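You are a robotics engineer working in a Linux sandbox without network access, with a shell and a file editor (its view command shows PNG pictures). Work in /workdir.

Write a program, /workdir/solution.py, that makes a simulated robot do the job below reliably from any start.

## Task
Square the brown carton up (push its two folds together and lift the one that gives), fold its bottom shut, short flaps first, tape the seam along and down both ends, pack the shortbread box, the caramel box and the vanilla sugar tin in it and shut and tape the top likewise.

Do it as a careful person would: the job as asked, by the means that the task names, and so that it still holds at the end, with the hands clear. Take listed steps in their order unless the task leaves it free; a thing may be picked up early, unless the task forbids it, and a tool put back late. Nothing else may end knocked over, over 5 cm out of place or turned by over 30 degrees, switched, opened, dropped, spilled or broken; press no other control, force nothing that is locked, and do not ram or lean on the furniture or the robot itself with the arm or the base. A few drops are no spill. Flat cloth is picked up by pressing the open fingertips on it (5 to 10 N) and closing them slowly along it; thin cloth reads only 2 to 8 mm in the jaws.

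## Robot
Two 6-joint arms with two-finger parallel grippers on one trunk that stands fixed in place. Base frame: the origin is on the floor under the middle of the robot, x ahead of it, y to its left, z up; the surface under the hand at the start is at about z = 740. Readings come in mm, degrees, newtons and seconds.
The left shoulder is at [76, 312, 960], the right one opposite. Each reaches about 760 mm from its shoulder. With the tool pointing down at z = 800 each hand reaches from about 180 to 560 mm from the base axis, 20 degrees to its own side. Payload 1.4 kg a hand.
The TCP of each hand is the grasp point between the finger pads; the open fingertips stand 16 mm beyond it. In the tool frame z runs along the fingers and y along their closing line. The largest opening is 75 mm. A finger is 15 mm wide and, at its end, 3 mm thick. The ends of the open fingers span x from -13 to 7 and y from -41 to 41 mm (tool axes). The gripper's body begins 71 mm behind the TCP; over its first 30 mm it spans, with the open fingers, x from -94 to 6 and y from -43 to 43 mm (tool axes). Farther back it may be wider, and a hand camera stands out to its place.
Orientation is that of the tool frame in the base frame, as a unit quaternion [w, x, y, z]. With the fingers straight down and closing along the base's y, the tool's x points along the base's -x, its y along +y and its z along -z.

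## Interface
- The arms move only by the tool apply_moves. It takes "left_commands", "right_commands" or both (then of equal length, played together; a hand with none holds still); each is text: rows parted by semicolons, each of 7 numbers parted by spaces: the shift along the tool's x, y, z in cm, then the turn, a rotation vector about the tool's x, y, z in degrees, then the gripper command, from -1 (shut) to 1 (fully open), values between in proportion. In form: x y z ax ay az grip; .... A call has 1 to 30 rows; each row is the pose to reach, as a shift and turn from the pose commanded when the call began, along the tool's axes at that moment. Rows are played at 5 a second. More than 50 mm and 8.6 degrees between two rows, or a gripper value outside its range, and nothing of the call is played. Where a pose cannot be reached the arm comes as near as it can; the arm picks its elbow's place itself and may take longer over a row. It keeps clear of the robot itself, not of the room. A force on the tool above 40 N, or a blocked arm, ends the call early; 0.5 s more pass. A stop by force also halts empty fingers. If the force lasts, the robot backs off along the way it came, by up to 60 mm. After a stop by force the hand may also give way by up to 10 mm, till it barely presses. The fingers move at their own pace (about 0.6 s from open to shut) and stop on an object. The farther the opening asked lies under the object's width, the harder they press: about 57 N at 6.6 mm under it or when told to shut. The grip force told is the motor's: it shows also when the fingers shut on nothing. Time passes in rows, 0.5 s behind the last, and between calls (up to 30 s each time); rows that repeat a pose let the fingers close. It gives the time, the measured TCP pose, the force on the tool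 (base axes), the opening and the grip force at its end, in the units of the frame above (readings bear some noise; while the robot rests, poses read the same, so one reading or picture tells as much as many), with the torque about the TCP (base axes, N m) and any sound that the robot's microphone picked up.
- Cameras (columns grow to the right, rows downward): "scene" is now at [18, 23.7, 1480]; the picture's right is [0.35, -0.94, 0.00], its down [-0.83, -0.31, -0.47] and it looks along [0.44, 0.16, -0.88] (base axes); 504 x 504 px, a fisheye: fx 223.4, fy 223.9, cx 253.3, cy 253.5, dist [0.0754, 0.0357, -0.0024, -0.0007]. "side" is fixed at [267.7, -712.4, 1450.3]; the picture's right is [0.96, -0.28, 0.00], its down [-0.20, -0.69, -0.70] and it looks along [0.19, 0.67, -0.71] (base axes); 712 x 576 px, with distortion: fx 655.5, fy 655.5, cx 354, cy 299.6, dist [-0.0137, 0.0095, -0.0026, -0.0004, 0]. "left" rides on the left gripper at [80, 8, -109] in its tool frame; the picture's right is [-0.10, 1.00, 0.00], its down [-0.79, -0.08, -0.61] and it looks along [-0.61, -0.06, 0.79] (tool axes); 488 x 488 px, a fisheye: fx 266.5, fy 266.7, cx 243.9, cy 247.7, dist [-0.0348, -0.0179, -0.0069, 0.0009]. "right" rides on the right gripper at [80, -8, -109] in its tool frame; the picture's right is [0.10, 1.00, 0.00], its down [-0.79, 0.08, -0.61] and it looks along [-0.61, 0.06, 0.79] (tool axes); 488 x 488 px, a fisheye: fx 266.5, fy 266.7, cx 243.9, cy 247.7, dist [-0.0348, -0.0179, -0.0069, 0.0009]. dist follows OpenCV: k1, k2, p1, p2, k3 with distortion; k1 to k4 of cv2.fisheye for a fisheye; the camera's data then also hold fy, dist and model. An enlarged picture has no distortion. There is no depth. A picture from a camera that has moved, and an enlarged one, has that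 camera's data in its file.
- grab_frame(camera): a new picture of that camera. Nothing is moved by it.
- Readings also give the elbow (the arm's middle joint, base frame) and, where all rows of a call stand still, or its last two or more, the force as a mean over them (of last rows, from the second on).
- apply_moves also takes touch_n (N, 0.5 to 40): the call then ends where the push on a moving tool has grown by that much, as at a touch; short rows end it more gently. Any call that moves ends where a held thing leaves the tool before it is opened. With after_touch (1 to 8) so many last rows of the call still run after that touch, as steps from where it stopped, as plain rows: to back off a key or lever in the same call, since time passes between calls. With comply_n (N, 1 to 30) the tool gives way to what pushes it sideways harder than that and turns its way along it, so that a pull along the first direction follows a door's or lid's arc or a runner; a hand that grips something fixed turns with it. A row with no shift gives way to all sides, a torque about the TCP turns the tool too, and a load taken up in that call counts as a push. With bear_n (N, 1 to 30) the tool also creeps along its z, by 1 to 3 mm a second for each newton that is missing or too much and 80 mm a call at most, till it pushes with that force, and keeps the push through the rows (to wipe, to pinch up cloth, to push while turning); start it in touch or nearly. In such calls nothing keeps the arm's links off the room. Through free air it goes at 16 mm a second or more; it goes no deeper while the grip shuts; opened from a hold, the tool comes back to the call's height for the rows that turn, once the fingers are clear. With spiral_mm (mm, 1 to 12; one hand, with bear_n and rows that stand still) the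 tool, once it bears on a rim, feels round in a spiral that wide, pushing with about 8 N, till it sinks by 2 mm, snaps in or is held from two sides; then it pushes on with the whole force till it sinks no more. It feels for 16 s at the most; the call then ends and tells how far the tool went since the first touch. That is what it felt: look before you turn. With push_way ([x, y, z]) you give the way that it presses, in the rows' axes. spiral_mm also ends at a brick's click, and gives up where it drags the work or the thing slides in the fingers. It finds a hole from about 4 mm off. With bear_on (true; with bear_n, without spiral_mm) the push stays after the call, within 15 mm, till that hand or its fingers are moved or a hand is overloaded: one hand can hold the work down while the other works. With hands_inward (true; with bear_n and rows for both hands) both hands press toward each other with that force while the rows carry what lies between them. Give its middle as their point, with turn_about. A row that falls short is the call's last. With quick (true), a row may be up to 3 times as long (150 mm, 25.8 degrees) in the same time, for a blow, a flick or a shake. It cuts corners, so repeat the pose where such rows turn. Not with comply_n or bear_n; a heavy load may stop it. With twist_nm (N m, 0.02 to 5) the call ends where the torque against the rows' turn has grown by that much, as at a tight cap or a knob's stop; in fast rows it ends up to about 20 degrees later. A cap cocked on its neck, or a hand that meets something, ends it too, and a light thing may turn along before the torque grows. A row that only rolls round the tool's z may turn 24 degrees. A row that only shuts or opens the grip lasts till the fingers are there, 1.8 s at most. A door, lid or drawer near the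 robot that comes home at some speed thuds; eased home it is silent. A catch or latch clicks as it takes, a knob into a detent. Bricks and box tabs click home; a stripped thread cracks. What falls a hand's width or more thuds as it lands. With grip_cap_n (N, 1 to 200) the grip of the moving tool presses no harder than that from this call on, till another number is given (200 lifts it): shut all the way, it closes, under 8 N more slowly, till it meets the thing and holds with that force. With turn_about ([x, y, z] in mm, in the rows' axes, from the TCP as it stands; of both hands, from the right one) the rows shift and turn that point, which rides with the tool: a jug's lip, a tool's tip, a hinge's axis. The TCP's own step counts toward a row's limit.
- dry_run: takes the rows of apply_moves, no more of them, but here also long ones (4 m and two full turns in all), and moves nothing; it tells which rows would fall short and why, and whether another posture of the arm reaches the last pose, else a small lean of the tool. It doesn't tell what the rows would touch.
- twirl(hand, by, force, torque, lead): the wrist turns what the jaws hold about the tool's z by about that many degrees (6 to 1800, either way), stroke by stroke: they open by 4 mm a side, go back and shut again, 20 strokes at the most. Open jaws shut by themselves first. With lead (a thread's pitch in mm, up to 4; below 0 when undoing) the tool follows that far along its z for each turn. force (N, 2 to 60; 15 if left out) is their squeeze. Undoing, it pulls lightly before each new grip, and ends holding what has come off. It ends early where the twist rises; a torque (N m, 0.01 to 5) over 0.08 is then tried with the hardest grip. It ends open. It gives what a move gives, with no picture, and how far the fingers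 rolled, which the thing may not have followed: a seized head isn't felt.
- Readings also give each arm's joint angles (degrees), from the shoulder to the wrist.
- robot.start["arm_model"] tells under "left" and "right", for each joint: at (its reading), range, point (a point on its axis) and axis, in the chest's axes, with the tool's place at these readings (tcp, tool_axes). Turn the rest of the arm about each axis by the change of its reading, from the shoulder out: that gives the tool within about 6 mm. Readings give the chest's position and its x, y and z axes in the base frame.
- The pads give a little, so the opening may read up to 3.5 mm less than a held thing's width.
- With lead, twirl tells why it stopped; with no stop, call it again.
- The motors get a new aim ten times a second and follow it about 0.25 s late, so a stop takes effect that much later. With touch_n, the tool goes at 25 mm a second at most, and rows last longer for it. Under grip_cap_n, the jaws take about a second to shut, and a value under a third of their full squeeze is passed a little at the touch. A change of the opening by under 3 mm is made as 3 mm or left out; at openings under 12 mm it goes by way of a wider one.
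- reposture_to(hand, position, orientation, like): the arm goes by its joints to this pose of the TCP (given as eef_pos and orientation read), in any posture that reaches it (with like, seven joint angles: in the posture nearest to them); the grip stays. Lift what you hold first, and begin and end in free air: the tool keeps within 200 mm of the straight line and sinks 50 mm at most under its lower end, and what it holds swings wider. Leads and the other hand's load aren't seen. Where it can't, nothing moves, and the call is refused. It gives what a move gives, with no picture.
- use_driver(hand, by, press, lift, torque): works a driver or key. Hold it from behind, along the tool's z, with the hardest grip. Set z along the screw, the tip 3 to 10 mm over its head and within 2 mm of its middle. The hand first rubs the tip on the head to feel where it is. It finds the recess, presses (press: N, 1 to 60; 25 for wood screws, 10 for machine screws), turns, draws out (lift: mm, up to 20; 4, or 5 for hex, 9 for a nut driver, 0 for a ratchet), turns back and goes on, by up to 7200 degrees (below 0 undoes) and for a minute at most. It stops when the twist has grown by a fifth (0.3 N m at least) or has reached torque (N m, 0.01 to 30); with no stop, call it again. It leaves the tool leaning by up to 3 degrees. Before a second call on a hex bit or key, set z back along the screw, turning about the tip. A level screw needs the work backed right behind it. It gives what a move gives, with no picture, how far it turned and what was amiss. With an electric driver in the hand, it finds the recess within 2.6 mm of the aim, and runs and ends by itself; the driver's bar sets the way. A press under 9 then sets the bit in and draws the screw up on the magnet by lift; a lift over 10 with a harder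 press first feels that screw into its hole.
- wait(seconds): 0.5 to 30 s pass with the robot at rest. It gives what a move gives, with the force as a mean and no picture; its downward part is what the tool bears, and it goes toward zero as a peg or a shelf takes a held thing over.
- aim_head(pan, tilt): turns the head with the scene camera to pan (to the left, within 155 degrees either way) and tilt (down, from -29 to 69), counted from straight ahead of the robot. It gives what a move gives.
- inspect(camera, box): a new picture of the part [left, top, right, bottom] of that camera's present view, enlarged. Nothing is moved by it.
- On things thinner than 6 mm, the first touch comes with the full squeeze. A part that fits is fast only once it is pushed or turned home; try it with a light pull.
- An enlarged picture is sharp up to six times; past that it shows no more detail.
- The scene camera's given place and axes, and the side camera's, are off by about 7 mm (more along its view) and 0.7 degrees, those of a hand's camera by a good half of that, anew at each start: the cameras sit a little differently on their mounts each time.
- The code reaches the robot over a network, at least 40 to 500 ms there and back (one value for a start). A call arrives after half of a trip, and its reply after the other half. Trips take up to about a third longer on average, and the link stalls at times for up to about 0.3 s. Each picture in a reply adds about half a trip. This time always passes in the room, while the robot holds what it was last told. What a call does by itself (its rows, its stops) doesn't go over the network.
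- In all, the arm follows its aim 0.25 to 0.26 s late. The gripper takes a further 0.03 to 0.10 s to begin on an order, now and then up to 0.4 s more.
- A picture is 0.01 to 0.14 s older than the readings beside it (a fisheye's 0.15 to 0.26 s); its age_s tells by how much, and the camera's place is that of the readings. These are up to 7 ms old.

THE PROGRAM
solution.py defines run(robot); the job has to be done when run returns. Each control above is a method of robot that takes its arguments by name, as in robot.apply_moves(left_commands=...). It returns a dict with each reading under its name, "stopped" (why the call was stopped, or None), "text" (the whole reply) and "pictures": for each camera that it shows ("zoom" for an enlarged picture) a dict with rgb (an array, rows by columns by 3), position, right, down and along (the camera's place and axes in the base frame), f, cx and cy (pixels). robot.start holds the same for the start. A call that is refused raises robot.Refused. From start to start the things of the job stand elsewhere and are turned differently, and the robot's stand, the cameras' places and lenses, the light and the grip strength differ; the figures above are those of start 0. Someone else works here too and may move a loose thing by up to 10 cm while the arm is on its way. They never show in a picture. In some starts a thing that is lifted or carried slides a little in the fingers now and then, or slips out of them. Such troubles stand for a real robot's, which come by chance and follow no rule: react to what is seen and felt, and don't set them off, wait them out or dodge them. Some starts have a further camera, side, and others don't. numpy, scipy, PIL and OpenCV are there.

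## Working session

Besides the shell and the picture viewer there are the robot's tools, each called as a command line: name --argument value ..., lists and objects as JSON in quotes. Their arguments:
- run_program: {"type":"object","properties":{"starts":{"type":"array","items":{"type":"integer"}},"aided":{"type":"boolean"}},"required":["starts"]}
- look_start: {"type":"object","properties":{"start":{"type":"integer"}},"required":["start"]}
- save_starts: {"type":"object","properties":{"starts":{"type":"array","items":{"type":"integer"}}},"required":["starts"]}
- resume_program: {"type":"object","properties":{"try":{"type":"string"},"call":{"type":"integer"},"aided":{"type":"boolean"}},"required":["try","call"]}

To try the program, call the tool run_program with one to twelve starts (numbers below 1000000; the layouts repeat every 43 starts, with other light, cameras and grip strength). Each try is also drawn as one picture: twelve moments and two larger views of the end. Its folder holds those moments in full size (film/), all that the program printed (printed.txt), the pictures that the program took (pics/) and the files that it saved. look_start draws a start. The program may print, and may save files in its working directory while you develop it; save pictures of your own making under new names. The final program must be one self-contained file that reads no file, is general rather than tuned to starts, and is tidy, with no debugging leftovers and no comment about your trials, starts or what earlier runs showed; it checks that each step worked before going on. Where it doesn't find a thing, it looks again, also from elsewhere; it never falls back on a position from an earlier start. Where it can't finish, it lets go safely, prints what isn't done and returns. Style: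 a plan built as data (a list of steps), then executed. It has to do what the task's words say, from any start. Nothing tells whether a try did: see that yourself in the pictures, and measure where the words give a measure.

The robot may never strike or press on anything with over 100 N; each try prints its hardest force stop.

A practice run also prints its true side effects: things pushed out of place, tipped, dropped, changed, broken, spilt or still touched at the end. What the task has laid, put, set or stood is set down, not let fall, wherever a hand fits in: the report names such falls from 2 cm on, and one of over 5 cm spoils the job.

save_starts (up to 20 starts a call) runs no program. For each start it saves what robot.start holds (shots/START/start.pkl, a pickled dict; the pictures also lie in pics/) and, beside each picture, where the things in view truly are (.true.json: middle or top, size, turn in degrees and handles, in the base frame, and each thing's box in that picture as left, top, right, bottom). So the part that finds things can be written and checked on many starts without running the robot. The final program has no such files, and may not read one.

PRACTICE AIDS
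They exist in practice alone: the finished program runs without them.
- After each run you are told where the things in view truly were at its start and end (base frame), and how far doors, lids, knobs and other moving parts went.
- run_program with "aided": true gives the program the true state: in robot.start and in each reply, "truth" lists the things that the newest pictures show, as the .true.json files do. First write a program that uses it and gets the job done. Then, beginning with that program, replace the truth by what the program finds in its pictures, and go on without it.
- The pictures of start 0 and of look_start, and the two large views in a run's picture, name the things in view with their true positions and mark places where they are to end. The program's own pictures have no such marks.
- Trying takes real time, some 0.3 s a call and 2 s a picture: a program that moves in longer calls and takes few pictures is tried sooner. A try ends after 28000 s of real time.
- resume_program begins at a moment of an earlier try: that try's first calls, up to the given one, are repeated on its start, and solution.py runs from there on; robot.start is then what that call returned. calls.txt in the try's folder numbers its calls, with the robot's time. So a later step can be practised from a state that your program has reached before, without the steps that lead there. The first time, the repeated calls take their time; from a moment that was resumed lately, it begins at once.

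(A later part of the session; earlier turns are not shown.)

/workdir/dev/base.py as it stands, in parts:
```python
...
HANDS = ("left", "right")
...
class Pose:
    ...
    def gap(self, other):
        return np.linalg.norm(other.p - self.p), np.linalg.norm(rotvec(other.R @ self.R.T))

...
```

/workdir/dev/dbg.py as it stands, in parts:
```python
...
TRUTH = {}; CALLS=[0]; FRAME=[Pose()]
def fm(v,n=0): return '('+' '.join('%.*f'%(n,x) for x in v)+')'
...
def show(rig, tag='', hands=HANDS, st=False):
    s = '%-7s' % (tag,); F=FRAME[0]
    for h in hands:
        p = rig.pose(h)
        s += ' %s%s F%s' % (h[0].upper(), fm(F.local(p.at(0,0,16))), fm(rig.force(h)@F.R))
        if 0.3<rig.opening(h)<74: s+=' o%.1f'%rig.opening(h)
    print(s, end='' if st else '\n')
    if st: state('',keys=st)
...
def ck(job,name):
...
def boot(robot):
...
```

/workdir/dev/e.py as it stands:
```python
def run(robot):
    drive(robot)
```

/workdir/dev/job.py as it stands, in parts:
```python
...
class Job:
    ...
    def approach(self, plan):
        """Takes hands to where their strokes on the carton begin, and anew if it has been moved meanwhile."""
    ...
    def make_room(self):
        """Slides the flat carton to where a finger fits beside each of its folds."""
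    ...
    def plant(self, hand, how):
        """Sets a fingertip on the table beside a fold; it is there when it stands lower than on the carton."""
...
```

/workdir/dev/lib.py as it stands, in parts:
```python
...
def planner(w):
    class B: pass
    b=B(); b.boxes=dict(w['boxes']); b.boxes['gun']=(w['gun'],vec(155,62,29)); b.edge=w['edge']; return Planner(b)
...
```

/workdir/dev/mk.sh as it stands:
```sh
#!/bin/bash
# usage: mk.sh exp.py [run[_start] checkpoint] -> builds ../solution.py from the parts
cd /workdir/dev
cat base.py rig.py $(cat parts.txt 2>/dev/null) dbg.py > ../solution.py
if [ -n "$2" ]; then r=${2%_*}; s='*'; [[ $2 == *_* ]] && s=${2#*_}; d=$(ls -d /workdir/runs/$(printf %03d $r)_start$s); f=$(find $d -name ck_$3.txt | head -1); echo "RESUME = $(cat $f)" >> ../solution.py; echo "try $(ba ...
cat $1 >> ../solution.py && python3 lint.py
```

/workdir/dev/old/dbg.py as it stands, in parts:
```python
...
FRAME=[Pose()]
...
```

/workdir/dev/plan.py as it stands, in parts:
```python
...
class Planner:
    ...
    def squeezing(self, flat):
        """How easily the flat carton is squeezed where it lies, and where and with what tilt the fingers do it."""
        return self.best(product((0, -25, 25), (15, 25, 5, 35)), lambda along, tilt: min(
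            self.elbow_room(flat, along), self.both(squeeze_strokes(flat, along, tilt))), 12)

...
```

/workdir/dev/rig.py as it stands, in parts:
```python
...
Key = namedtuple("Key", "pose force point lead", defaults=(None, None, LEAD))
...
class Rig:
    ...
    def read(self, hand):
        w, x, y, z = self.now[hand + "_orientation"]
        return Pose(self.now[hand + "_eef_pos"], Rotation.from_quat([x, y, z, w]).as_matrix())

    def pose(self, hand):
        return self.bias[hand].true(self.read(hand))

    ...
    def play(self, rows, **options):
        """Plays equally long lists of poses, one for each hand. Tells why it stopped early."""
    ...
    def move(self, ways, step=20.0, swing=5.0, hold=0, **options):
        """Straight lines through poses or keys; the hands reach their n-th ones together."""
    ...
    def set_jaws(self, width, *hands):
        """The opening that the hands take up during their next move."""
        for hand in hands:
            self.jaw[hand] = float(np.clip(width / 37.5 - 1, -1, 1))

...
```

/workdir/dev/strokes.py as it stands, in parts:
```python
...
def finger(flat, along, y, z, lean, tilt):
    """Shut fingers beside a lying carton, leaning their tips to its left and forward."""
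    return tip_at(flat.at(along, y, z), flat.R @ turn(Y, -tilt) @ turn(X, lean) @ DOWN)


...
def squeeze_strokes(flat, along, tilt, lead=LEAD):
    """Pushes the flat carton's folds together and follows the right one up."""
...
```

```bash
cd /workdir/runs; for d in 05[5-9]_start2 06[0-5]_start2; do echo "## $d"; head -22 $d/printed.txt | cut -c1-130; done | head -170; grep -n -A16 "^def squeeze_strokes" 060_start2/solution.py
```

```text
## 055_start2
224.0 {'leaflet': '(705 -216 -4)', 'shortbread box': '(534 67 85)', 'caramel box': '(430 73 -91)', 'vanilla sugar tin': '(324 88 9
ck seen 80
 <flat> c(2 76 2) y-92 t0 lw=2 
on      L(-7 119 3) F(1 0 4) R(-7 -112 6) F(-2 -0 3) <> c(2 76 2) y-92 t0 lw=2 
drag    L(-8 123 3) F(0 -1 2) R(-3 -108 6) F(-2 -2 7) <> c(-1 79 2) y-91 t0 lw=2 
drag    L(6 129 2) F(-4 2 6) R(6 -102 5) F(-3 -2 8) <> c(11 85 2) y-92 t0 lw=2 
up      L(28 127 55) F(-2 2 0) R(28 -96 56) F(-0 -1 -1) <> c(15 86 2) y-92 t0 lw=2 
## 056_start2
Traceback (most recent call last):
  File "solution.py", line 1573, in <module>
    for n in('folding','taping','sealing_place','overturning','pinching'): spy(Planner,n)
                                                                           ~~~^^^^^^^^^^^
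  File "solution.py", line 1564, in spy
    f=getattr(cls,name); depth=spy.depth
AttributeError: type object 'Planner' has no attribute 'pinching'
## 057_start2
ck seen 80
  see flat cart (347 -224 -2) sc 0.70 k0 err (-2.2 -0.5 0.1)
  see flat cart (348 -225 -2) sc 0.69 k0 err (-1.6 -1.1 -0.2)
  see flat cart (348 -225 -2) sc 0.71 k0 err (-1.6 -1.1 -0.1)
   ! 86 right hand out of reach, approached as far as the arm can: row 16 (row 16: the arm would meet the robot's body; short by 4
Traceback (most recent call last):
  File "solution.py", line 1577, in run
    job.make_room(); print(job.planner.squeezing(b.carton)); job.squeeze(); state('squeezed %d'%b.skew); ck(job,'squeezed')
    ~~~~~~~~~~~~~^^
  File "solution.py", line 1400, in make_room
    rig.move(self.approach(bench.find_flat, lambda flat: drag_strokes(flat, goal, 20)), step=8)
    ~~~~~~~~^^^^^^^^^^^^^^^^^^^^^^^^^^^^^^^^^^^^^^^^^^^^^^^^^^^^^^^^^^^^^^^^^^^^^^^^^^^^^^^^^^^
  File "solution.py", line 444, in move
    raise Trouble("a move was stopped: %s" % stopped)
<run_path>.Trouble: a move was stopped: out of reach
## 058_start2
{'left': False, 'right': False}
        L(290 391 984) F(-1 0 -0) R(290 -390 983) F(1 0 -0)
  see flat cart (347 -224 -2) sc 0.69 k0 err (-2.2 -0.5 0.1)
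  see flat cart (348 -224 -2) sc 0.69 k0 err (-1.6 -0.5 -0.1)
  see flat cart (348 -225 -2) sc 0.70 k0 err (-1.6 -1.1 -0.2)
  see flat cart (333 -212 -3) sc 0.62 k0 err (-1.0 -1.0 0.4)
  see flat cart (333 -212 -3) sc 0.62 k0 err (-1.0 -1.0 0.4)
  see flat cart (333 -212 -3) sc 0.66 k0 err (-1.0 -1.0 0.4)
  see flat cart (345 -209 -4) sc 0.64 k0 err (-1.5 -1.7 0.2)
  see flat cart (345 -209 -4) sc 0.66 k0 err (-1.5 -1.1 0.2)
  see flat cart (345 -209 -4) sc 0.71 k0 err (-1.5 -1.1 0.2)
(np.float64(-1.8206712661082634), (-25, 35))
  see flat cart (389 -209 -5) sc 0.63 k0 err (-1.3 -1.3 -0.3)
  see flat cart (389 -209 -5) sc 0.63 k0 err (-1.3 -1.3 -0.5)
   ! 114 right hand out of reach, approached as far as the arm can: row 27 (row 27: the arm would meet the robot's body; short by 
   ! 115 right hand out of reach, approached as far as the arm can: row 1 (row 1: the arm would meet the robot's body; short by 7.
   ! 116 right hand out of reach, approached as far as the arm can: row 1 (row 1: the arm would meet the robot's body; short by 4.
  see lying car (380 -106 -10) sc 0.41 k0 err (-9.0 -50.7 0.3)
Traceback (most recent call last):
## 059_start2
  see flat cart (347 -224 -2) sc 0.70 k0 err (-2.2 -0.5 0.1)
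d1      L(31 34 19) F(-1 1 1) R(31 -187 17) F(1 -0 -0) <> c(2 1 2) y-92 t0 lw=2 
d2      L(25 42 1) F(-0 1 4) R(27 -187 4) F(0 0 1) <> c(2 1 2) y-92 t0 lw=2 
d3      L(46 58 1) F(-2 0 3) R(54 -169 4) F(1 -1 2) <> c(16 11 2) y-93 t0 lw=2 
d4      L(44 56 2) F(-1 1 0) R(50 -171 5) F(1 -1 -0) <> c(16 11 2) y-93 t0 lw=2 
d5      L(47 52 54) F(-2 2 -1) R(48 -168 57) F(1 -0 -1) <> c(16 11 2) y-93 t0 lw=2 
  see flat cart (362 -215 -2) sc 0.66 k0 err (-0.6 -1.0 0.8)
ck dragged 93
[np.float64(14.775819573367656), np.float64(16.411310776001002), np.float64(7.3890118700097105), np.float64(6.033479942691031)] (n
s1      L(27 121 18) F(0 0 0) R(26 -274 17) F(1 0 1) <> c(2 1 2) y-93 t0 lw=2 
s2      L(20 126 -4) F(-0 -0 0) R(23 -273 1) F(1 -0 1) <> c(2 1 2) y-93 t0 lw=2 
s3      L(23 88 12) F(1 0 0) R(18 -244 -3) F(-0 -2 1) <> c(2 19 3) y-94 t1 lw=2 
## 060_start2
(np.float64(1.3890118700097105), (-25, 15))
  see flat cart (362 -215 -2) sc 0.65 k0 err (-0.6 -1.0 0.6)
  see flat cart (362 -215 -2) sc 0.65 k0 err (-0.6 -1.0 0.6)
  see flat cart (362 -215 -2) sc 0.66 k0 err (-0.6 -1.0 0.8)
touch   L(-32 95 0) F(-1 3 9)
touch   L(-32 126 -7) F(-0 0 5)
touch   R(-31 -238 -0) F(-2 -0 9)
touch   R(-32 -269 -8) F(-2 0 1)
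s1      L(-30 110 0) F(-2 6 6) R(-32 -264 0) F(-1 -5 5) <> c(5 -2 2) y-94 t0 lw=2 
s2      L(-31 108 1) F(-0 9 5) R(-33 -262 -0) F(-1 -10 1) <> c(5 -2 2) y-94 t0 lw=2 
s3      L(-31 106 2) F(-1 15 6) R(-29 -260 9) F(-1 -14 1) <> c(6 -1 4) y-94 t1 lw=2 
s4      L(-32 104 4) F(-3 21 4) R(-27 -258 15) F(1 -21 -0) <> c(7 -1 2) y-93 t0 lw=8 
s5      L(-32 103 4) F(-1 25 4) R(-27 -256 22) F(1 -25 2) <> c(7 -1 2) y-93 t0 lw=10 
s6      L(-32 105 3) F(-2 19 5) R(-27 -253 39) F(-2 -18 3) <> c(6 -1 2) y-93 t0 lw=17 
  see lying car (372 -135 -4) sc 0.55 k7 err (-1.0 2.7 -0.1)
 <squeezed 42> c(8 2 2) y-94 t0 lw=40 
ck squeezed 117
  see lying car (373 -135 -4) sc 0.55 k0 err (-0.4 2.7 -0.2)
  plan overturning ('3', (100, 0, 35))
  see lying car (373 -135 -4) sc 0.54 k0 err (-0.4 2.7 -0.2)
  see lying car (364 -238 -2) sc 0.49 k1 err (-0.2 5.2 -0.4)
 <square 70> c(4 -103 2) y-92 t0 lw=69 
## 061_start2
  plan overturning ('3', (100, 0, 35))
(17 -255 80)        L(-1 122 10) F(-1 1 1) R(18 -256 81) F(1 -1 0) <> c(1 -3 2) y-94 t0 lw=40 
(17 -235 80)        L(-2 116 5) F(-1 1 0) R(17 -236 80) F(0 -1 1) <> c(1 -3 2) y-94 t0 lw=40 
(17 -225 94)        L(-0 99 9) F(-0 3 2) R(24 -230 99) F(-0 -3 0) <> c(4 -12 2) y-93 t0 lw=49 
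(15 -230 124)        L(3 58 13) F(-1 4 1) R(26 -228 132) F(-1 -2 1) <> c(7 -54 2) y-92 t0 lw=72 
(12 -240 137)        L(1 7 12) F(0 3 1) R(20 -236 143) F(-1 -2 4) <> c(5 -108 2) y-92 t0 lw=92 
(10 -216 138)        L(1 7 11) F(-0 3 -0) R(15 -221 143) F(2 -4 5) <> c(5 -110 2) y-93 t0 lw=100 
(10 -186 131)        R(13 -182 126) F(1 -0 3) <> c(3 -108 2) y-92 t0 lw=117 
(10 -153 114)        R(7 -153 106) F(-0 -1 2) <> c(1 -107 2) y-93 t0 lw=130 
(10 -153 114)        R(7 -153 106) F(-0 -1 0) <> c(1 -107 2) y-93 t0 lw=130 
(10 -174 126)        R(10 -170 124) F(0 1 -0) <> c(1 -107 2) y-93 t0 lw=121 
(10 -211 137)        R(12 -211 139) F(0 0 0) <> c(1 -107 2) y-93 t0 lw=105 
(12 -240 137)        R(15 -240 142) F(3 1 2) <> c(1 -107 2) y-93 t0 lw=92 
(-0 -281 154)        R(0 -279 153) F(0 0 1) <> c(1 -107 2) y-93 t0 lw=75 
## 062_start2
  see lying car (373 -135 -4) sc 0.54 k0 err (-0.4 2.7 -0.2)
  plan overturning ('6', (65, -25, 15))
  see lying car (373 -135 -4) sc 0.55 k0 err (-0.4 2.7 -0.2)
   !stop 122 stopped in row 22 (left hand): the force on the tool passed its limit at 40 N (the readings are from after the
Traceback (most recent call last):
  File "solution.py", line 1630, in run
    job.square(); state('square %d'%b.skew); ck(job,'square'); FRAME[0]=Pose()
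    ~~~~~~~~~~^^
  File "solution.py", line 1495, in square
    rig.move(self.approach(bench.find_tube, plan), step=9)
    ~~~~~~~~^^^^^^^^^^^^^^^^^^^^^^^^^^^^^^^^^^^^^^^^^^^^^^
  File "solution.py", line 458, in move
    raise Trouble("a move was stopped: %s" % stopped)
<run_path>.Trouble: a move was stopped: stopped in row 22 (left hand): the force on the tool passed its limit at 40 N (the reading
## 063_start2
  see lying car (373 -135 -4) sc 0.54 k0 err (-0.4 2.7 -0.2)
  plan overturning ('6', (65, -25, 15))
  see lying car (373 -135 -4) sc 0.55 k0 err (-0.4 2.7 -0.2)
 <up> c(9 -69 2) y-94 t0 lw=105 
 <left off> c(8 -70 2) y-94 t0 lw=110 
 <over> c(8 -62 2) y-95 t0 lw=133 
  see lying car (370 -200 -5) sc 0.63 k6 err (-0.2 1.9 0.1)
 <square 90> c(8 -62 2) y-95 t0 lw=90 
ck square 129
  plan sealing_place [420.0 -170.0 916.5 | x -0.42 0.91 0.00 | z 0.00 0.00 1.00]
-12.315826781880068 (45, 35, 0, -40)
1       L(344 -67 760) F(-1 1 0) R(323 -330 760) F(-0 -0 1)
   <> mid(370 -202 819) head 85 roll 0 ang 0 lw 90
2       L(345 -81 762) F(-0 5 1) R(326 -316 760) F(-1 -4 -1)
   <> mid(373 -202 820) head 85 roll -0 ang -0 lw 90
3       L(344 -83 763) F(0 11 1) R(325 -314 761) F(-0 -10 -0)
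   <> mid(374 -202 820) head 85 roll -0 ang 0 lw 90
4       L(335 -85 808) F(1 8 -2) R(327 -316 815) F(0 -7 -1)
   <> mid(370 -202 866) head 88 roll -3 ang 2 lw 86
5       L(327 -97 851) F(-1 5 -2) R(344 -327 864) F(-2 -4 0)
   <> mid(372 -210 913) head 93 roll -5 ang 1 lw 84
6       L(313 -106 881) F(-0 4 -2) R(367 -330 895) F(-1 -4 -0)
## 064_start2
  plan sealing_place [420.0 -170.0 916.5 | x -0.42 0.91 0.00 | z 0.00 0.00 1.00]
  see lying car (370 -200 -5) sc 0.60 k0 err (-0.2 1.9 0.1)
  plan clamping ('-50', {'right': (0, 45, 39)})
  plan clamping ('-50', {'right': (0, 45, 33)})
  plan clamping ('-50', {'right': (0, 45, 39)})
  plan clamping ('-16', {'right': (90, 35, 78)})
  plan clamping ('-50', {'right': (0, 45, 39)})
  plan clamping ('0', {'right': (0, 35, 78), 'left': (0, 45, 33)})
  plan clamping ('-50', {'right': (0, 45, 39)})
964:def squeeze_strokes(flat, along, tilt):
965-    """Pushes the flat carton's folds together and follows the right one up."""
966-    left, right = ([Key(beside_fold(flat, hand, -25, 60, along, tilt))] for hand in HANDS)
967-    for push, angle, lean in ((4, 0, 0), (9, 1, 0), (15, 4, 0), (21, 6, 0), (26, 8, 0), (20, 15, 0), (8, 28, 0), (4, 45, 0),
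968-                              (3, 60, -3), (3, 75, -6), (2, 85, -9), (2, 95, -10)):
969-        y, z = -112 - 152 * cos(angle), (152 - angle / 4) * sin(angle)
970-        left.append(Key(finger(flat, along, 111 + angle / 20, 0, -18 - angle / 6, tilt), -push * flat.R[:, 1] - 4 * Z))
971-        right.append(Key(finger(flat, along, y, z, lean, tilt), push * flat.R[:, 1] - max(0, 3 - angle) * Z))
972-    for y, z in ((-170, 135), (-205, 132), (-250, 150)):
973-        left.append(Key(finger(flat, along, 118, 4, -30, tilt)))
974-        right.append(Key(finger(flat, along, y, z, 0, tilt)))
975-    return {"left": left, "right": right}
976-
977-
978-def overturn_strokes(tube, skew, shift, along, tilt):
979-    """Raises the leaning walls by their crest and tips them over so far that they spring back to square.
980-
```

```bash
cd /workdir/runs; grep -l "blocked" */printed.txt | tr '\n' ' '; echo; grep -h -B2 -A1 "blocked" */printed.txt | cut -c1-210 | head -60; cat 065_start2/printed.txt | cut -c1-200 | head -30
```

```text
009_start0/printed.txt 012_start0/printed.txt 065_start2/printed.txt 071_start0/printed.txt 072_start0/printed.txt 074_start0/printed.txt 076_start0/printed.txt 077_start0/printed.txt 078_start0/printed.txt 
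     left dq (8.3 -1.8 -3.6 -17.9 -23.8 6.9) tau (11.27 -2.39 -4.59 -3.14 -3.89 1.23)
     right dq (7.7 1.4 2.4 11.6 -27.6 7.3) tau (10.63 2.54 3.71 2.01 -4.57 1.23)
push36  L(-5 105 4) d(0 0 0) F(-1 2 -0) R(-1 -262 10) d(0 0 0) F(1 -1 -1) STOP:5 (right hand): the arm was blocked; the commanded pose is n <> c(-4 -3 4) y-92 t1 lw=2 
--
0 0 -1 -1 [2.0, 2.0, 2.0, 2.1, 2.0]
        L(-11 105 4) d(0 0 0) F(-2 0 -0) R(-0 -265 9) d(0 0 0) F(-0 -1 0) STOP:12 (left hand): the arm was blocked (hand on something outsi <> c(-4 -4 2) y-92 t0 lw=2 
-25 0 -1 -1 [2.0, 2.0, 2.0, 2.0, 5.3]
--
ck seen 80
   !stop 108 stopped in row 5 (left hand): the arm was blocked (hand on something o
        L(370 -30 741) F(-0 1 0) R(360 -406 759) F(-0 0 1) <> c(414 -145 742) y-96 t0 lw=2 
--
  File "solution.py", line 458, in move
    raise Trouble("a move was stopped: %s" % stopped)
<run_path>.Trouble: a move was stopped: stopped in row 5 (left hand): the arm was blocked (hand on something outside); the commanded pose is now the measured one
--
  plan folding ('15', ('right', -75, 0, 22))
  see carton (417 -131 111) sc 0.34 k0 err (-0.3 1.9 -0.2)
   !stop 164 stopped in row 30 (right hand): the arm was blocked (hand on something
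        L(550 -128 67) F(0 -0 0) R(-1 -71 80) F(0 0 1) <> c(37 84 -50) y-70 t90 fb=49 lb=86 rb=89 lw=91 
--
  File "solution.py", line 458, in move
    raise Trouble("a move was stopped: %s" % stopped)
<run_path>.Trouble: a move was stopped: stopped in row 30 (right hand): the arm was blocked (hand on something outside); the commanded pose is now the measured one
--
rest 69 86.0
 <after> c(4 85 -50) y-70 t90 bb=-9 lb=44 rb=68 lw=88 
   !stop 156 stopped in row 30 (left hand): the arm was blocked (hand on something 
        L(-58 70 73) F(-0 1 1) R(-146 216 67) F(1 -0 -0) <> c(-15 42 -50) y-71 t90 bb=-9 lb=44 rb=68 lw=91 
--
  File "solution.py", line 458, in move
    raise Trouble("a move was stopped: %s" % stopped)
<run_path>.Trouble: a move was stopped: stopped in row 30 (left hand): the arm was blocked (hand on something outside); the commanded pose is now the measured one
--
rest 45 90
 <after> c(13 53 -50) y-70 t90 bb=-8 fb=47 lb=85 rb=88 bt=2 lw=91 
   !stop 163 stopped in row 21 (right hand): the arm was blocked (hand on something
        L(551 -125 67) F(1 -0 0) R(-31 -131 75) F(-1 1 2) <> c(14 44 -50) y-71 t90 bb=-11 fb=46 lb=85 rb=88 lw=91 
--
  File "solution.py", line 458, in move
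    raise Trouble("a move was stopped: %s" % stopped)
<run_path>.Trouble: a move was stopped: stopped in row 21 (right hand): the arm was blocked (hand on something outside); the commanded pose is now the measured one
--
rest 45 90
 <after> c(16 69 -50) y-71 t90 bb=-8 fb=48 lb=86 rb=88 lw=91 
   !stop 163 stopped in row 20 (right hand): the arm was blocked (hand on something
        L(550 -125 66) F(0 0 -0) R(-30 -114 74) F(-1 -2 2) <> c(15 61 -50) y-71 t90 bb=-11 fb=48 lb=86 rb=88 lw=91 
--
  File "solution.py", line 462, in move
    raise Trouble("a move was stopped: %s" % stopped)
<run_path>.Trouble: a move was stopped: stopped in row 20 (right hand): the arm was blocked (hand on something outside); the commanded pose is now the measured one
--
12 gap (90 16) dq (0 4 2 10 3 -1) F (2 -0 10)
14 gap (104 18) dq (0 5 3 11 3 -1) F (0 0 14)
   !stop 141 stopped in row 2 (left hand): the arm was blocked (hand on something o
        L(486 37 746) F(0 -0 0) R(200 -559 984) F(0 -1 0) <> c(347 -188 866) y-64 t90 bb=-7 lw=82 
--
16 gap (112 19) dq (0 6 3 10 3 -2) F (-1 1 18)
18 gap (125 21) dq (0 7 3 11 4 -2) F (-1 1 21)
   !stop 152 stopped in row 20 (left hand): the arm was blocked (hand on something 
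ck seen 80
   !stop 108 stopped in row 5 (left hand): the arm was blocked (hand on something o
        L(370 -30 741) F(-0 1 0) R(360 -406 759) F(-0 0 1) <> c(414 -145 742) y-96 t0 lw=2 
Traceback (most recent call last):
  File "solution.py", line 1769, in run
    job.make_room(); job.squeeze(); state('squeezed %d'%b.skew); job.square(); state('square %d'%b.skew); ck(job,'square')
                     ~~~~~~~~~~~^^
  File "solution.py", line 1568, in squeeze
    rig.move({hand: keys[stage:stage + 1] for hand, keys in strokes.items()}, step=8)
    ~~~~~~~~^^^^^^^^^^^^^^^^^^^^^^^^^^^^^^^^^^^^^^^^^^^^^^^^^^^^^^^^^^^^^^^^^^^^^^^^^
  File "solution.py", line 458, in move
    raise Trouble("a move was stopped: %s" % stopped)
<run_path>.Trouble: a move was stopped: stopped in row 5 (left hand): the arm was blocked (hand on something outside); the commanded pose is now the measured one
```

```bash
cd /workdir/dev; cat > x_sq.py <<'EOF'
def ramp(job, how, ll, rl, zr, pushes, lead=140):
    rig=job.rig; flat=job.bench.carton; FRAME[0]=flat
    for push,z in pushes:
        L=Key(finger(flat, how[0], 111, 0, ll, how[1]), -push*flat.R[:,1]-4*Z, lead=lead)
        R=Key(finger(flat, how[0], -264, z*zr, rl, how[1]), push*flat.R[:,1]-(3 if z==0 else 0)*Z, lead=lead)
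        rig.move({'left':[L],'right':[R]},step=8)
        print('p%d gap %.0f %.0f'%(push,rig.sent['left'].gap(rig.pose('left'))[0],rig.sent['right'].gap(rig.pose('right'))[0]),end=' '); show(rig,'',st=('lw',))
        if TRUTH['left wall']['now']>5: return True
EOF
cat x_sq.py > e.py; cat >> e.py <<'EOF'
def run(robot):
    job=boot(robot); rig=job.rig; hows=[]
    def plan(flat):
        hows.append(job.planner.squeezing(flat)[1]); return squeeze_strokes(flat,*hows[-1])
    rig.set_jaws(0,*HANDS); job.make_room(); job.approach(plan)
    for h in HANDS: job.plant(h,hows[-1])
    print(hows[-1]); ck(job,'planted')
    ramp(job,hows[-1],-30,0,14,[(4,0),(9,0.2),(12,1),(14,1),(16,1),(18,1),(20,1),(22,1),(24,1),(26,1),(28,1)])
EOF
./mk.sh e.py 92_2 2
```

```text
try 092_start2 call 84
built
```

resume_program --try "092_start2" --call 84 --aided true

```text
start 2: the program ran to its end; ended at 271 s after 36 calls; force stops 0; side effects: parcel is still touched; parcel left is still touched; parcel back is still touched; picture: runs/093_start2/film.png
truly, at the start (base frame, mm): brown carton middle [352.0, -149.0, 742.0], turned -92.0 degrees; shortbread box middle [535.0, 68.0, 769.0], turned 85.0 degrees; brown carton inside top [307.0, -147.0, 818.0], turned -92.0 degrees; caramel box middle [430.0, 73.0, 766.0], turned 90.0 degrees; vanilla sugar tin middle [325.0, 89.0, 768.0], turned 94.0 degrees; brown carton left bottom flap middle [268.0, -110.0, 748.0], turned to 0.0 degrees (shut 90.0, open 0.0); brown carton front bottom flap middle [263.0, -145.0, 742.0], turned to 0.0 degrees (shut 90.0, open 0.0); brown carton left wall middle [353.0, -114.0, 748.0], turned to 2.0 degrees (shut 90.0, open 0.0); brown carton back bottom flap middle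 [257.0, -295.0, 751.0], turned to 0.0 degrees (shut 90.0, open 0.0); brown carton back wall middle [345.0, -299.0, 751.0], turned to 178.0 degrees (shut 90.0, open 0.0); brown carton left top flap middle [438.0, -117.0, 748.0], turned to 0.0 degrees (shut 90.0, open 0.0); brown carton front top flap middle [441.0, -153.0, 742.0], turned to 0.0 degrees (shut 90.0, open 0.0); brown carton back top flap middle [434.0, -302.0, 751.0], turned to 0.0 degrees (shut 90.0, open 0.0); sweets board middle [430.0, 73.0, 744.0], turned 90.0 degrees; red tape gun middle [343.0, -512.0, 778.0], turned 4.0 degrees
truly, at the end (base frame, mm): brown carton middle [399.0, -142.0, 742.0], turned -92.0 degrees; shortbread box middle [535.0, 68.0, 769.0], turned 85.0 degrees; brown carton inside top [355.0, -140.0, 818.0], turned -92.0 degrees; caramel box middle [430.0, 73.0, 766.0], turned 90.0 degrees; vanilla sugar tin middle [326.0, 89.0, 768.0], turned 94.0 degrees; brown carton right bottom flap middle [308.0, -323.0, 751.0], turned to 0.1 degrees (shut 90.0, open 0.0); brown carton left bottom flap middle [316.0, -103.0, 755.0], turned to 0.0 degrees (shut 90.0, open 0.0); brown carton left wall middle [400.0, -106.0, 755.0], turned to 7.3 degrees (shut 90.0, open 0.0); red tape gun middle [343.0, -512.0, 778.0], turned 4.0 degrees; tape board middle [355.0, -514.0, 744.0], turned -91.0 degrees; sweets board middle [430.0, 73.0, 744.0], turned 90.0 degrees; brown carton back wall middle [394.0, -291.0, 765.0], turned to 172.7 degrees (shut 90.0, open 0.0); brown carton back bottom flap middle [305.0, -287.0, 765.0], turned to 0.0 degrees (shut 90.0, open 0.0); brown carton front bottom flap middle [310.0, -139.0, 742.0], turned to 0.1 degrees (shut 90.0, open 0.0); brown carton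 left top flap middle [485.0, -109.0, 755.0], turned to 0.0 degrees (shut 90.0, open 0.0); brown carton back top flap middle [483.0, -294.0, 765.0], turned to 0.0 degrees (shut 90.0, open 0.0)
truly, parts that move: brown carton left bottom flap turns from 90 (shut) to 0 (open) degrees: 0 at the start, 0 to 0 on the way, 0 at the end; brown carton front bottom flap turns from 90 (shut) to 0 (open) degrees: 0 at the start, 0 to 0.1 on the way, 0.1 at the end; brown carton left wall turns from 90 (shut) to 0 (open) degrees: 2 at the start, 2 to 7.3 on the way, 7.3 at the end; brown carton back bottom flap turns from 90 (shut) to 0 (open) degrees: 0 at the start, 0 to 0 on the way, 0 at the end; brown carton back wall turns from 90 (shut) to 0 (open) degrees: 178 at the start, 172.7 to 178 on the way, 172.7 at the end; brown carton left top flap turns from 90 (shut) to 0 (open) degrees: 0 at the start, 0 to 0 on the way, 0 at the end; brown carton front top flap turns from 90 (shut) to 0 (open) degrees: 0 at the start, 0 to 0.1 on the way, 0 at the end; brown carton back top flap turns from 90 (shut) to 0 (open) degrees: 0 at the start, 0 to 0 on the way, 0 at the end
  see carton (349 -149 -2) sc 0.71 sk2 lying err (-2.6 -0.4 -0.2)
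  see carton (391 -141 -2) sc 0.64 sk2 lying err (-0.7 -0.9 -0.2)
  see carton (390 -141 -2) sc 0.68 sk2 lying err (-2.1 -0.9 0.1)
  see carton (390 -140 -2) sc 0.65 sk2 lying err (-3.1 0.1 0.1)
  see carton (390 -140 -2) sc 0.65 sk2 lying err (-3.1 0.1 0.3)
   plant left 8 739.6 732.4
   plant right 8 739.1 731.6
(-25, 25)
p4 gap 8 27         L(-32 110 1) F(-1 3 5) R(-37 -266 -1) F(-4 -5 10) <> c(6 -4 2) y-94 t0 lw=2 
p9 gap 34 47         L(-33 108 2) F(-3 11 5) R(-31 -265 1) F(0 -9 -1) <> c(8 -3 2) y-93 t0 lw=2 
p12 gap 52 62         L(-34 107 2) F(-2 14 5) R(-29 -263 11) F(0 -13 -1) <> c(8 -3 5) y-92 t2 lw=2 
p14 gap 64 72         L(-34 107 2) F(-1 15 9) R(-27 -262 13) F(-0 -15 0) <> c(9 -3 6) y-92 t2 lw=2 
p16 gap 76 82         L(-34 106 3) F(-0 16 5) R(-27 -262 13) F(-1 -16 1) <> c(9 -3 6) y-92 t2 lw=2 
p18 gap 88 92         L(-31 106 3) F(0 18 4) R(-26 -261 13) F(0 -19 0) <> c(9 -2 6) y-92 t2 lw=2 
p20 gap 100 101         L(-32 105 4) F(1 20 4) R(-26 -260 13) F(-0 -20 -0) <> c(9 -2 6) y-92 t2 lw=2 
p22 gap 112 111         L(-31 105 4) F(0 21 3) R(-26 -259 13) F(-1 -22 1) <> c(9 -2 6) y-92 t2 lw=2 
p24 gap 124 120         L(-31 104 5) F(0 23 4) R(-27 -258 13) F(1 -24 1) <> c(9 -2 2) y-92 t0 lw=7
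```

```bash
cd /workdir/dev; cat x_sq.py > e.py; cat >> e.py <<'EOF'
def run(robot):
    job=boot(robot); rig=job.rig
    ramp(job,(-25,25),-45,25,14,[(4,0),(9,0.2),(12,1),(14,1),(16,1),(18,1),(20,1),(22,1),(24,1),(26,1),(28,1),(30,1),(32,1)])
EOF
./mk.sh e.py 93 planted
```

```text
try 093_start2 call 111
built
```

resume_program --try "093_start2" --call 111 --aided true

```text
start 2: the program ran to its end; ended at 275 s after 13 calls; force stops 0; side effects: none; picture: runs/094_start2/film.png
truly, at the start (base frame, mm): brown carton middle [352.0, -149.0, 742.0], turned -92.0 degrees; shortbread box middle [535.0, 68.0, 769.0], turned 85.0 degrees; brown carton inside top [307.0, -147.0, 818.0], turned -92.0 degrees; caramel box middle [430.0, 73.0, 766.0], turned 90.0 degrees; vanilla sugar tin middle [325.0, 89.0, 768.0], turned 94.0 degrees; brown carton left bottom flap middle [268.0, -110.0, 748.0], turned to 0.0 degrees (shut 90.0, open 0.0); brown carton front bottom flap middle [263.0, -145.0, 742.0], turned to 0.0 degrees (shut 90.0, open 0.0); brown carton left wall middle [353.0, -114.0, 748.0], turned to 2.0 degrees (shut 90.0, open 0.0); brown carton back bottom flap middle [257.0, -295.0, 751.0], turned to 0.0 degrees (shut 90.0, open 0.0); brown carton back wall middle [345.0, -299.0, 751.0], turned to 178.0 degrees (shut 90.0, open 0.0); brown carton left top flap middle [438.0, -117.0, 748.0], turned to 0.0 degrees (shut 90.0, open 0.0); brown carton front top flap middle [441.0, -153.0, 742.0], turned to 0.0 degrees (shut 90.0, open 0.0); brown carton back top flap middle [434.0, -302.0, 751.0], turned to 0.0 degrees (shut 90.0, open 0.0); sweets board middle [430.0, 73.0, 744.0], turned 90.0 degrees; red tape gun middle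 [343.0, -512.0, 778.0], turned 4.0 degrees
truly, at the end (base frame, mm): brown carton middle [395.0, -94.0, 742.0], turned -96.0 degrees; shortbread box middle [536.0, 80.0, 769.0], turned 80.0 degrees; brown carton inside top [351.0, -90.0, 818.0], turned -96.0 degrees; caramel box middle [432.0, 95.0, 766.0], turned 84.0 degrees; vanilla sugar tin middle [348.0, 90.0, 768.0], turned 82.0 degrees; brown carton right bottom flap middle [292.0, -270.0, 744.0], turned to 0.0 degrees (shut 90.0, open 0.0); brown carton back bottom flap middle [292.0, -235.0, 751.0], turned to 0.0 degrees (shut 90.0, open 0.0); brown carton front bottom flap middle [307.0, -86.0, 742.0], turned to 0.0 degrees (shut 90.0, open 0.0); brown carton right wall middle [377.0, -279.0, 744.0], turned to 2.0 degrees (shut 90.0, open 0.0); brown carton left bottom flap middle [314.0, -51.0, 748.0], turned to 0.0 degrees (shut 90.0, open 0.0); brown carton back wall middle [380.0, -244.0, 751.0], turned to 178.0 degrees (shut 90.0, open 0.0); brown carton left wall middle [398.0, -59.0, 748.0], turned to 2.0 degrees (shut 90.0, open 0.0); brown carton front top flap middle [483.0, -103.0, 742.0], turned to 0.0 degrees (shut 90.0, open 0.0); brown carton left top flap middle [483.0, -68.0, 748.0], turned to 0.0 degrees (shut 90.0, open 0.0); brown carton back top flap middle [468.0, -252.0, 751.0], turned to 0.0 degrees (shut 90.0, open 0.0); red tape gun middle [343.0, -512.0, 778.0], turned 4.0 degrees
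truly, parts that move: brown carton left bottom flap turns from 90 (shut) to 0 (open) degrees: 0 at the start, 0 to 0 on the way, 0 at the end; brown carton front bottom flap turns from 90 (shut) to 0 (open) degrees: 0 at the start, 0 to 0.1 on the way, 0 at the end; brown carton left wall turns from 90 (shut) to 0 (open) degrees: 2 at the start, 2 to 2 on the way, 2 at the end; brown carton back bottom flap turns from 90 (shut) to 0 (open) degrees: 0 at the start, 0 to 0 on the way, 0 at the end; brown carton back wall turns from 90 (shut) to 0 (open) degrees: 178 at the start, 178 to 178 on the way, 178 at the end; brown carton left top flap turns from 90 (shut) to 0 (open) degrees: 0 at the start, 0 to 0 on the way, 0 at the end; brown carton front top flap turns from 90 (shut) to 0 (open) degrees: 0 at the start, 0 to 0.1 on the way, 0 at the end; brown carton back top flap turns from 90 (shut) to 0 (open) degrees: 0 at the start, 0 to 0 on the way, 0 at the end
p4 gap 33 12         L(-21 95 20) F(-2 2 8) R(-34 -252 2) F(0 -0 1) <> c(9 8 2) y-95 t0 lw=2 
p9 gap 18 23         L(-26 86 24) F(1 -0 4) R(-38 -234 5) F(1 -4 -1) <> c(10 24 3) y-94 t1 lw=2 
p12 gap 4 6         L(-35 78 23) F(-2 0 0) R(-54 -203 24) F(1 -1 -1) <> c(4 46 2) y-96 t0 lw=2 
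p14 gap 1 2         L(-37 71 27) F(-1 1 0) R(-60 -190 31) F(0 1 0) <> c(4 46 2) y-96 t0 lw=2 
p16 gap 3 2         L(-39 66 32) F(-1 0 -0) R(-64 -181 36) F(1 0 0) <> c(4 46 2) y-96 t0 lw=2 
p18 gap 4 2         L(-41 59 39) F(1 0 -1) R(-69 -171 41) F(0 1 0) <> c(4 46 2) y-96 t0 lw=2 
p20 gap 6 3         L(-44 52 44) F(0 -0 -0) R(-73 -163 46) F(0 1 -0) <> c(4 46 2) y-96 t0 lw=2 
p22 gap 5 3         L(-45 45 52) F(1 -0 -2) R(-76 -154 51) F(-0 -0 -1) <> c(4 46 2) y-96 t0 lw=2 
p24 gap 4 3         L(-47 38 60) F(1 -0 -1) R(-81 -145 56) F(0 0 0) <> c(4 46 2) y-96 t0 lw=2 
p26 gap 5 3         L(-50 33 66) F(-1 1 -1) R(-84 -139 60) F(0 -0 -0) <> c(4 46 2) y-96 t0 lw=2 
p28 gap 5 3         L(-51 26 74) F(-1 1 -0) R(-85 -139 61) F(1 -0 -0) <> c(4 46 2) y-96 t0 lw=2 
p30 gap 5 2         L(-54 21 81) F(-0 0 0) R(-87 -137 62) F(-2 1 0) <> c(4 46 2) y-96 t0 lw=2 
p32 gap 5 1         L(-57 15 89) F(1 -1 1) R(-87 -135 63) F(1 -0 0) <> c(4 46 2) y-96 t0 lw=2
```

```bash
cd /workdir/dev; cat x_sq.py > e.py; cat >> e.py <<'EOF'
def run(robot):
    job=boot(robot); rig=job.rig
    ramp(job,(-25,25),-18,0,0.0,[(4,0),(9,0),(14,0),(18,0)])
    for n in (24,30,30):
        r=rig.play({h:[rig.sent[h]]*10 for h in HANDS},hands_inward=True,bear_n=n)
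        print(r); print('\n'.join(l[:200] for l in rig.now['text'].split('\n') if not any(w in l for w in ('joint','elbow','orient','torque','chest','head','gripper_f','opening','pos:')))[:900])
        show(rig,'in',st=('lw',))
EOF
./mk.sh e.py 93 planted
```

```text
try 093_start2 call 111
built
```

resume_program --try "093_start2" --call 111 --aided true

```text
start 2: the program crashed; ended at 261 s after 1 calls; force stops 1, the hardest at 40 N; side effects: parcel back is still touched; picture: runs/095_start2/film.png
truly, at the start (base frame, mm): brown carton middle [352.0, -149.0, 742.0], turned -92.0 degrees; shortbread box middle [535.0, 68.0, 769.0], turned 85.0 degrees; brown carton inside top [307.0, -147.0, 818.0], turned -92.0 degrees; caramel box middle [430.0, 73.0, 766.0], turned 90.0 degrees; vanilla sugar tin middle [325.0, 89.0, 768.0], turned 94.0 degrees; brown carton left bottom flap middle [268.0, -110.0, 748.0], turned to 0.0 degrees (shut 90.0, open 0.0); brown carton front bottom flap middle [263.0, -145.0, 742.0], turned to 0.0 degrees (shut 90.0, open 0.0); brown carton left wall middle [353.0, -114.0, 748.0], turned to 2.0 degrees (shut 90.0, open 0.0); brown carton back bottom flap middle [257.0, -295.0, 751.0], turned to 0.0 degrees (shut 90.0, open 0.0); brown carton back wall middle [345.0, -299.0, 751.0], turned to 178.0 degrees (shut 90.0, open 0.0); brown carton left top flap middle [438.0, -117.0, 748.0], turned to 0.0 degrees (shut 90.0, open 0.0); brown carton front top flap middle [441.0, -153.0, 742.0], turned to 0.0 degrees (shut 90.0, open 0.0); brown carton back top flap middle [434.0, -302.0, 751.0], turned to 0.0 degrees (shut 90.0, open 0.0); sweets board middle [430.0, 73.0, 744.0], turned 90.0 degrees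; red tape gun middle [343.0, -512.0, 778.0], turned 4.0 degrees
truly, at the end (base frame, mm): brown carton middle [395.0, -147.0, 742.0], turned -93.0 degrees; shortbread box middle [535.0, 68.0, 769.0], turned 85.0 degrees; brown carton inside top [350.0, -144.0, 819.0], turned -93.0 degrees; caramel box middle [430.0, 73.0, 766.0], turned 90.0 degrees; vanilla sugar tin middle [325.0, 89.0, 768.0], turned 94.0 degrees; brown carton right bottom flap middle [299.0, -326.0, 744.0], turned to 0.1 degrees (shut 90.0, open 0.0); brown carton left bottom flap middle [312.0, -106.0, 748.0], turned to 0.0 degrees (shut 90.0, open 0.0); brown carton left wall middle [397.0, -112.0, 748.0], turned to 2.0 degrees (shut 90.0, open 0.0); red tape gun middle [343.0, -512.0, 778.0], turned 4.0 degrees; tape board middle [355.0, -514.0, 744.0], turned -91.0 degrees; brown carton back wall middle [386.0, -296.0, 751.0], turned to 178.0 degrees (shut 90.0, open 0.0); sweets board middle [430.0, 73.0, 744.0], turned 90.0 degrees; brown carton back bottom flap middle [297.0, -291.0, 751.0], turned to 0.0 degrees (shut 90.0, open 0.0); brown carton front bottom flap middle [306.0, -141.0, 742.0], turned to 0.1 degrees (shut 90.0, open 0.0); brown carton left top flap middle [482.0, -117.0, 748.0], turned to 0.0 degrees (shut 90.0, open 0.0); brown carton back top flap middle [475.0, -302.0, 751.0], turned to 0.0 degrees (shut 90.0, open 0.0)
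truly, parts that move: brown carton left bottom flap turns from 90 (shut) to 0 (open) degrees: 0 at the start, 0 to 0 on the way, 0 at the end; brown carton front bottom flap turns from 90 (shut) to 0 (open) degrees: 0 at the start, 0 to 0.1 on the way, 0.1 at the end; brown carton left wall turns from 90 (shut) to 0 (open) degrees: 2 at the start, 2 to 2 on the way, 2 at the end; brown carton back bottom flap turns from 90 (shut) to 0 (open) degrees: 0 at the start, 0 to 0 on the way, 0 at the end; brown carton back wall turns from 90 (shut) to 0 (open) degrees: 178 at the start, 178 to 178 on the way, 178 at the end; brown carton left top flap turns from 90 (shut) to 0 (open) degrees: 0 at the start, 0 to 0 on the way, 0 at the end; brown carton front top flap turns from 90 (shut) to 0 (open) degrees: 0 at the start, 0 to 0 on the way, 0 at the end; brown carton back top flap turns from 90 (shut) to 0 (open) degrees: 0 at the start, 0 to 0 on the way, 0 at the end
   !stop 112 stopped in row 5 (left hand): the force on the tool passed its limit a
        L(-33 116 2) F(-1 0 -0) R(-38 -271 0) F(1 -0 1) <> c(5 -7 2) y-94 t0 lw=2 
Traceback (most recent call last):
  File "solution.py", line 2406, in run
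    ramp(job,(-25,25),-18,0,0.0,[(4,0),(9,0),(14,0),(18,0)])
    ~~~~^^^^^^^^^^^^^^^^^^^^^^^^^^^^^^^^^^^^^^^^^^^^^^^^^^^^
  File "solution.py", line 2401, in ramp
    rig.move({'left':[L],'right':[R]},step=8)
    ~~~~~~~~^^^^^^^^^^^^^^^^^^^^^^^^^^^^^^^^^
  File "solution.py", line 456, in move
    raise Trouble("a move was stopped: %s" % stopped)
<run_path>.Trouble: a move was stopped: stopped in row 5 (left hand): the force on the tool passed its limit at 40 N (the readings are from after the stop); the commanded pose is now the measured one
```

```bash
cd /workdir/dev; sed -i 's/ramp(job,(-25,25),-18,0,0.0/ramp(job,(-25,25),-20,0,0.0/' e.py; ./mk.sh e.py 93 planted
```

```text
try 093_start2 call 111
built
```

resume_program --try "093_start2" --call 111 --aided true

```text
start 2: the program ran to its end; ended at 275 s after 7 calls; force stops 1, the hardest at 40 N; side effects: parcel left is still touched; picture: runs/096_start2/film.png
truly, at the start (base frame, mm): brown carton middle [352.0, -149.0, 742.0], turned -92.0 degrees; shortbread box middle [535.0, 68.0, 769.0], turned 85.0 degrees; brown carton inside top [307.0, -147.0, 818.0], turned -92.0 degrees; caramel box middle [430.0, 73.0, 766.0], turned 90.0 degrees; vanilla sugar tin middle [325.0, 89.0, 768.0], turned 94.0 degrees; brown carton left bottom flap middle [268.0, -110.0, 748.0], turned to 0.0 degrees (shut 90.0, open 0.0); brown carton front bottom flap middle [263.0, -145.0, 742.0], turned to 0.0 degrees (shut 90.0, open 0.0); brown carton left wall middle [353.0, -114.0, 748.0], turned to 2.0 degrees (shut 90.0, open 0.0); brown carton back bottom flap middle [257.0, -295.0, 751.0], turned to 0.0 degrees (shut 90.0, open 0.0); brown carton back wall middle [345.0, -299.0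, 751.0], turned to 178.0 degrees (shut 90.0, open 0.0); brown carton left top flap middle [438.0, -117.0, 748.0], turned to 0.0 degrees (shut 90.0, open 0.0); brown carton front top flap middle [441.0, -153.0, 742.0], turned to 0.0 degrees (shut 90.0, open 0.0); brown carton back top flap middle [434.0, -302.0, 751.0], turned to 0.0 degrees (shut 90.0, open 0.0); sweets board middle [430.0, 73.0, 744.0], turned 90.0 degrees; red tape gun middle [343.0, -512.0, 778.0], turned 4.0 degrees
truly, at the end (base frame, mm): brown carton middle [405.0, -141.0, 742.0], turned -90.0 degrees; shortbread box middle [535.0, 68.0, 769.0], turned 85.0 degrees; brown carton inside top [360.0, -142.0, 818.0], turned -90.0 degrees; caramel box middle [430.0, 73.0, 766.0], turned 90.0 degrees; vanilla sugar tin middle [325.0, 89.0, 768.0], turned 94.0 degrees; brown carton left bottom flap middle [320.0, -107.0, 748.0], turned to 0.0 degrees (shut 90.0, open 0.0); brown carton right bottom flap middle [321.0, -327.0, 744.0], turned to 0.1 degrees (shut 90.0, open 0.0); brown carton left wall middle [405.0, -106.0, 748.0], turned to 2.0 degrees (shut 90.0, open 0.0); red tape gun middle [343.0, -512.0, 778.0], turned 4.0 degrees; tape board middle [355.0, -514.0, 744.0], turned -91.0 degrees; brown carton back wall middle [406.0, -291.0, 751.0], turned to 178.0 degrees (shut 90.0, open 0.0); brown carton back bottom flap middle [317.0, -292.0, 751.0], turned to 0.0 degrees (shut 90.0, open 0.0); sweets board middle [430.0, 73.0, 744.0], turned 90.0 degrees; brown carton front bottom flap middle [316.0, -142.0, 742.0], turned to 0.4 degrees (shut 90.0, open 0.0); brown carton left top flap middle [490.0, -105.0, 748.0], turned to 0.0 degrees (shut 90.0, open 0.0); brown carton back top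 flap middle [495.0, -290.0, 751.0], turned to 0.0 degrees (shut 90.0, open 0.0)
truly, parts that move: brown carton left bottom flap turns from 90 (shut) to 0 (open) degrees: 0 at the start, 0 to 0 on the way, 0 at the end; brown carton front bottom flap turns from 90 (shut) to 0 (open) degrees: 0 at the start, 0 to 0.4 on the way, 0.4 at the end; brown carton left wall turns from 90 (shut) to 0 (open) degrees: 2 at the start, 2 to 5.9 on the way, 2 at the end; brown carton back bottom flap turns from 90 (shut) to 0 (open) degrees: 0 at the start, 0 to 0 on the way, 0 at the end; brown carton back wall turns from 90 (shut) to 0 (open) degrees: 178 at the start, 174.1 to 178 on the way, 178 at the end; brown carton left top flap turns from 90 (shut) to 0 (open) degrees: 0 at the start, 0 to 0 on the way, 0 at the end; brown carton front top flap turns from 90 (shut) to 0 (open) degrees: 0 at the start, 0 to 0 on the way, 0 at the end; brown carton back top flap turns from 90 (shut) to 0 (open) degrees: 0 at the start, 0 to 0 on the way, 0 at the end
p4 gap 11 27         L(-33 109 0) F(-3 4 5) R(-37 -266 -0) F(-5 -5 12) <> c(6 -4 2) y-94 t0 lw=2 
p9 gap 43 52         L(-34 108 2) F(1 6 2) R(-37 -265 -1) F(-4 -10 10) <> c(6 -4 2) y-94 t0 lw=2 
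p14 gap 78 76         L(-34 106 2) F(-2 13 5) R(-38 -263 -1) F(-4 -13 10) <> c(6 -4 2) y-94 t0 lw=2 
p18 gap 106 95         L(-35 104 3) F(-0 17 4) R(-38 -262 -1) F(-5 -17 11) <> c(6 -4 2) y-94 t0 lw=2 
None
clock: 269.1
left_contact_force: [-4.3, 24.9, 14.1]
left_mean force: [-3.91, 23.72, 10.93]
right_contact_force: [-1.1, -24.3, 0.0]
right_mean force: [-1.57, -22.83, 1.81]
in      L(-35 103 3) F(-5 25 14) R(-26 -262 0) F(-0 -24 0) <> c(7 -2 2) y-91 t0 lw=2 
None
clock: 271.9
left_contact_force: [-4.6, 29.6, 20.3]
left_mean force: [-5.94, 28.4, 17.77]
right_contact_force: [-0.8, -28.4, 1.8]
right_mean force: [-0.75, -26.94, 0.32]
in      L(-32 103 2) F(-5 29 20) R(-17 -260 9) F(0 -28 2) <> c(13 -1 2) y-90 t0 lw=6 
   !stop 118 stopped in row 10 (left hand): the force on the tool passed its limit 
        L(-29 112 1) F(0 2 1) R(-9 -269 17) F(-1 -0 0) <> c(15 -1 2) y-90 t0 lw=2 
stopped in row 10 (left hand): the force on the tool passed its limit at 40 N (the readings are from after the stop); the commanded pose is now the measured one
clock: 274.7
left_contact_force: [0.4, 1.6, 1.4]
left_mean force: [-5.83, 30.07, 21.05]
right_contact_force: [-0.6, -0.2, 0.4]
right_mean force: [-1.01, -29.27, 1.37]
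stops so far: 1, the hardest at 40 N
stopped in row 10 (left hand): the force on the tool passed its limit at 40 N (the readings are from after the stop); the commanded pose is now the measured one
in      L(-29 112 1) F(0 2 1) R(-9 -269 17) F(-1 -0 0) <> c(15 -1 2) y-90 t0 lw=2
```

```bash
cd /workdir/dev; cat x_sq.py > e.py; cat >> e.py <<'EOF'
def run(robot):
    job=boot(robot); rig=job.rig; flat=job.bench.carton; how=(-25,25)
    for tilt in (25,40,25):
      try:
        for push in (3,9,14,18,20,22,24,26,28,30):
            L=Key(finger(flat, how[0], 111, 0, -20, tilt), -push*flat.R[:,1]-4*Z, lead=200)
            R=Key(finger(flat, how[0], -264, 0, 0, tilt), push*flat.R[:,1]-5*Z, lead=200)
            rig.move({'left':[L],'right':[R]},step=8)
            FRAME[0]=flat
            if push>14: print('p%d gap %s %s'%(push,fm(rig.told['left'].gap(rig.read('left'))),fm(rig.told['right'].gap(rig.read('right')))),end=' '); show(rig,'',st=('lw',))
      except Trouble as t: print(push,t)
      rig.move({'left':[finger(flat, how[0], 116, 0, -20, tilt)],'right':[finger(flat, how[0], -270, 0, 0, tilt)]},step=8)
EOF
./mk.sh e.py 93 planted
```

```text
try 093_start2 call 111
built
```

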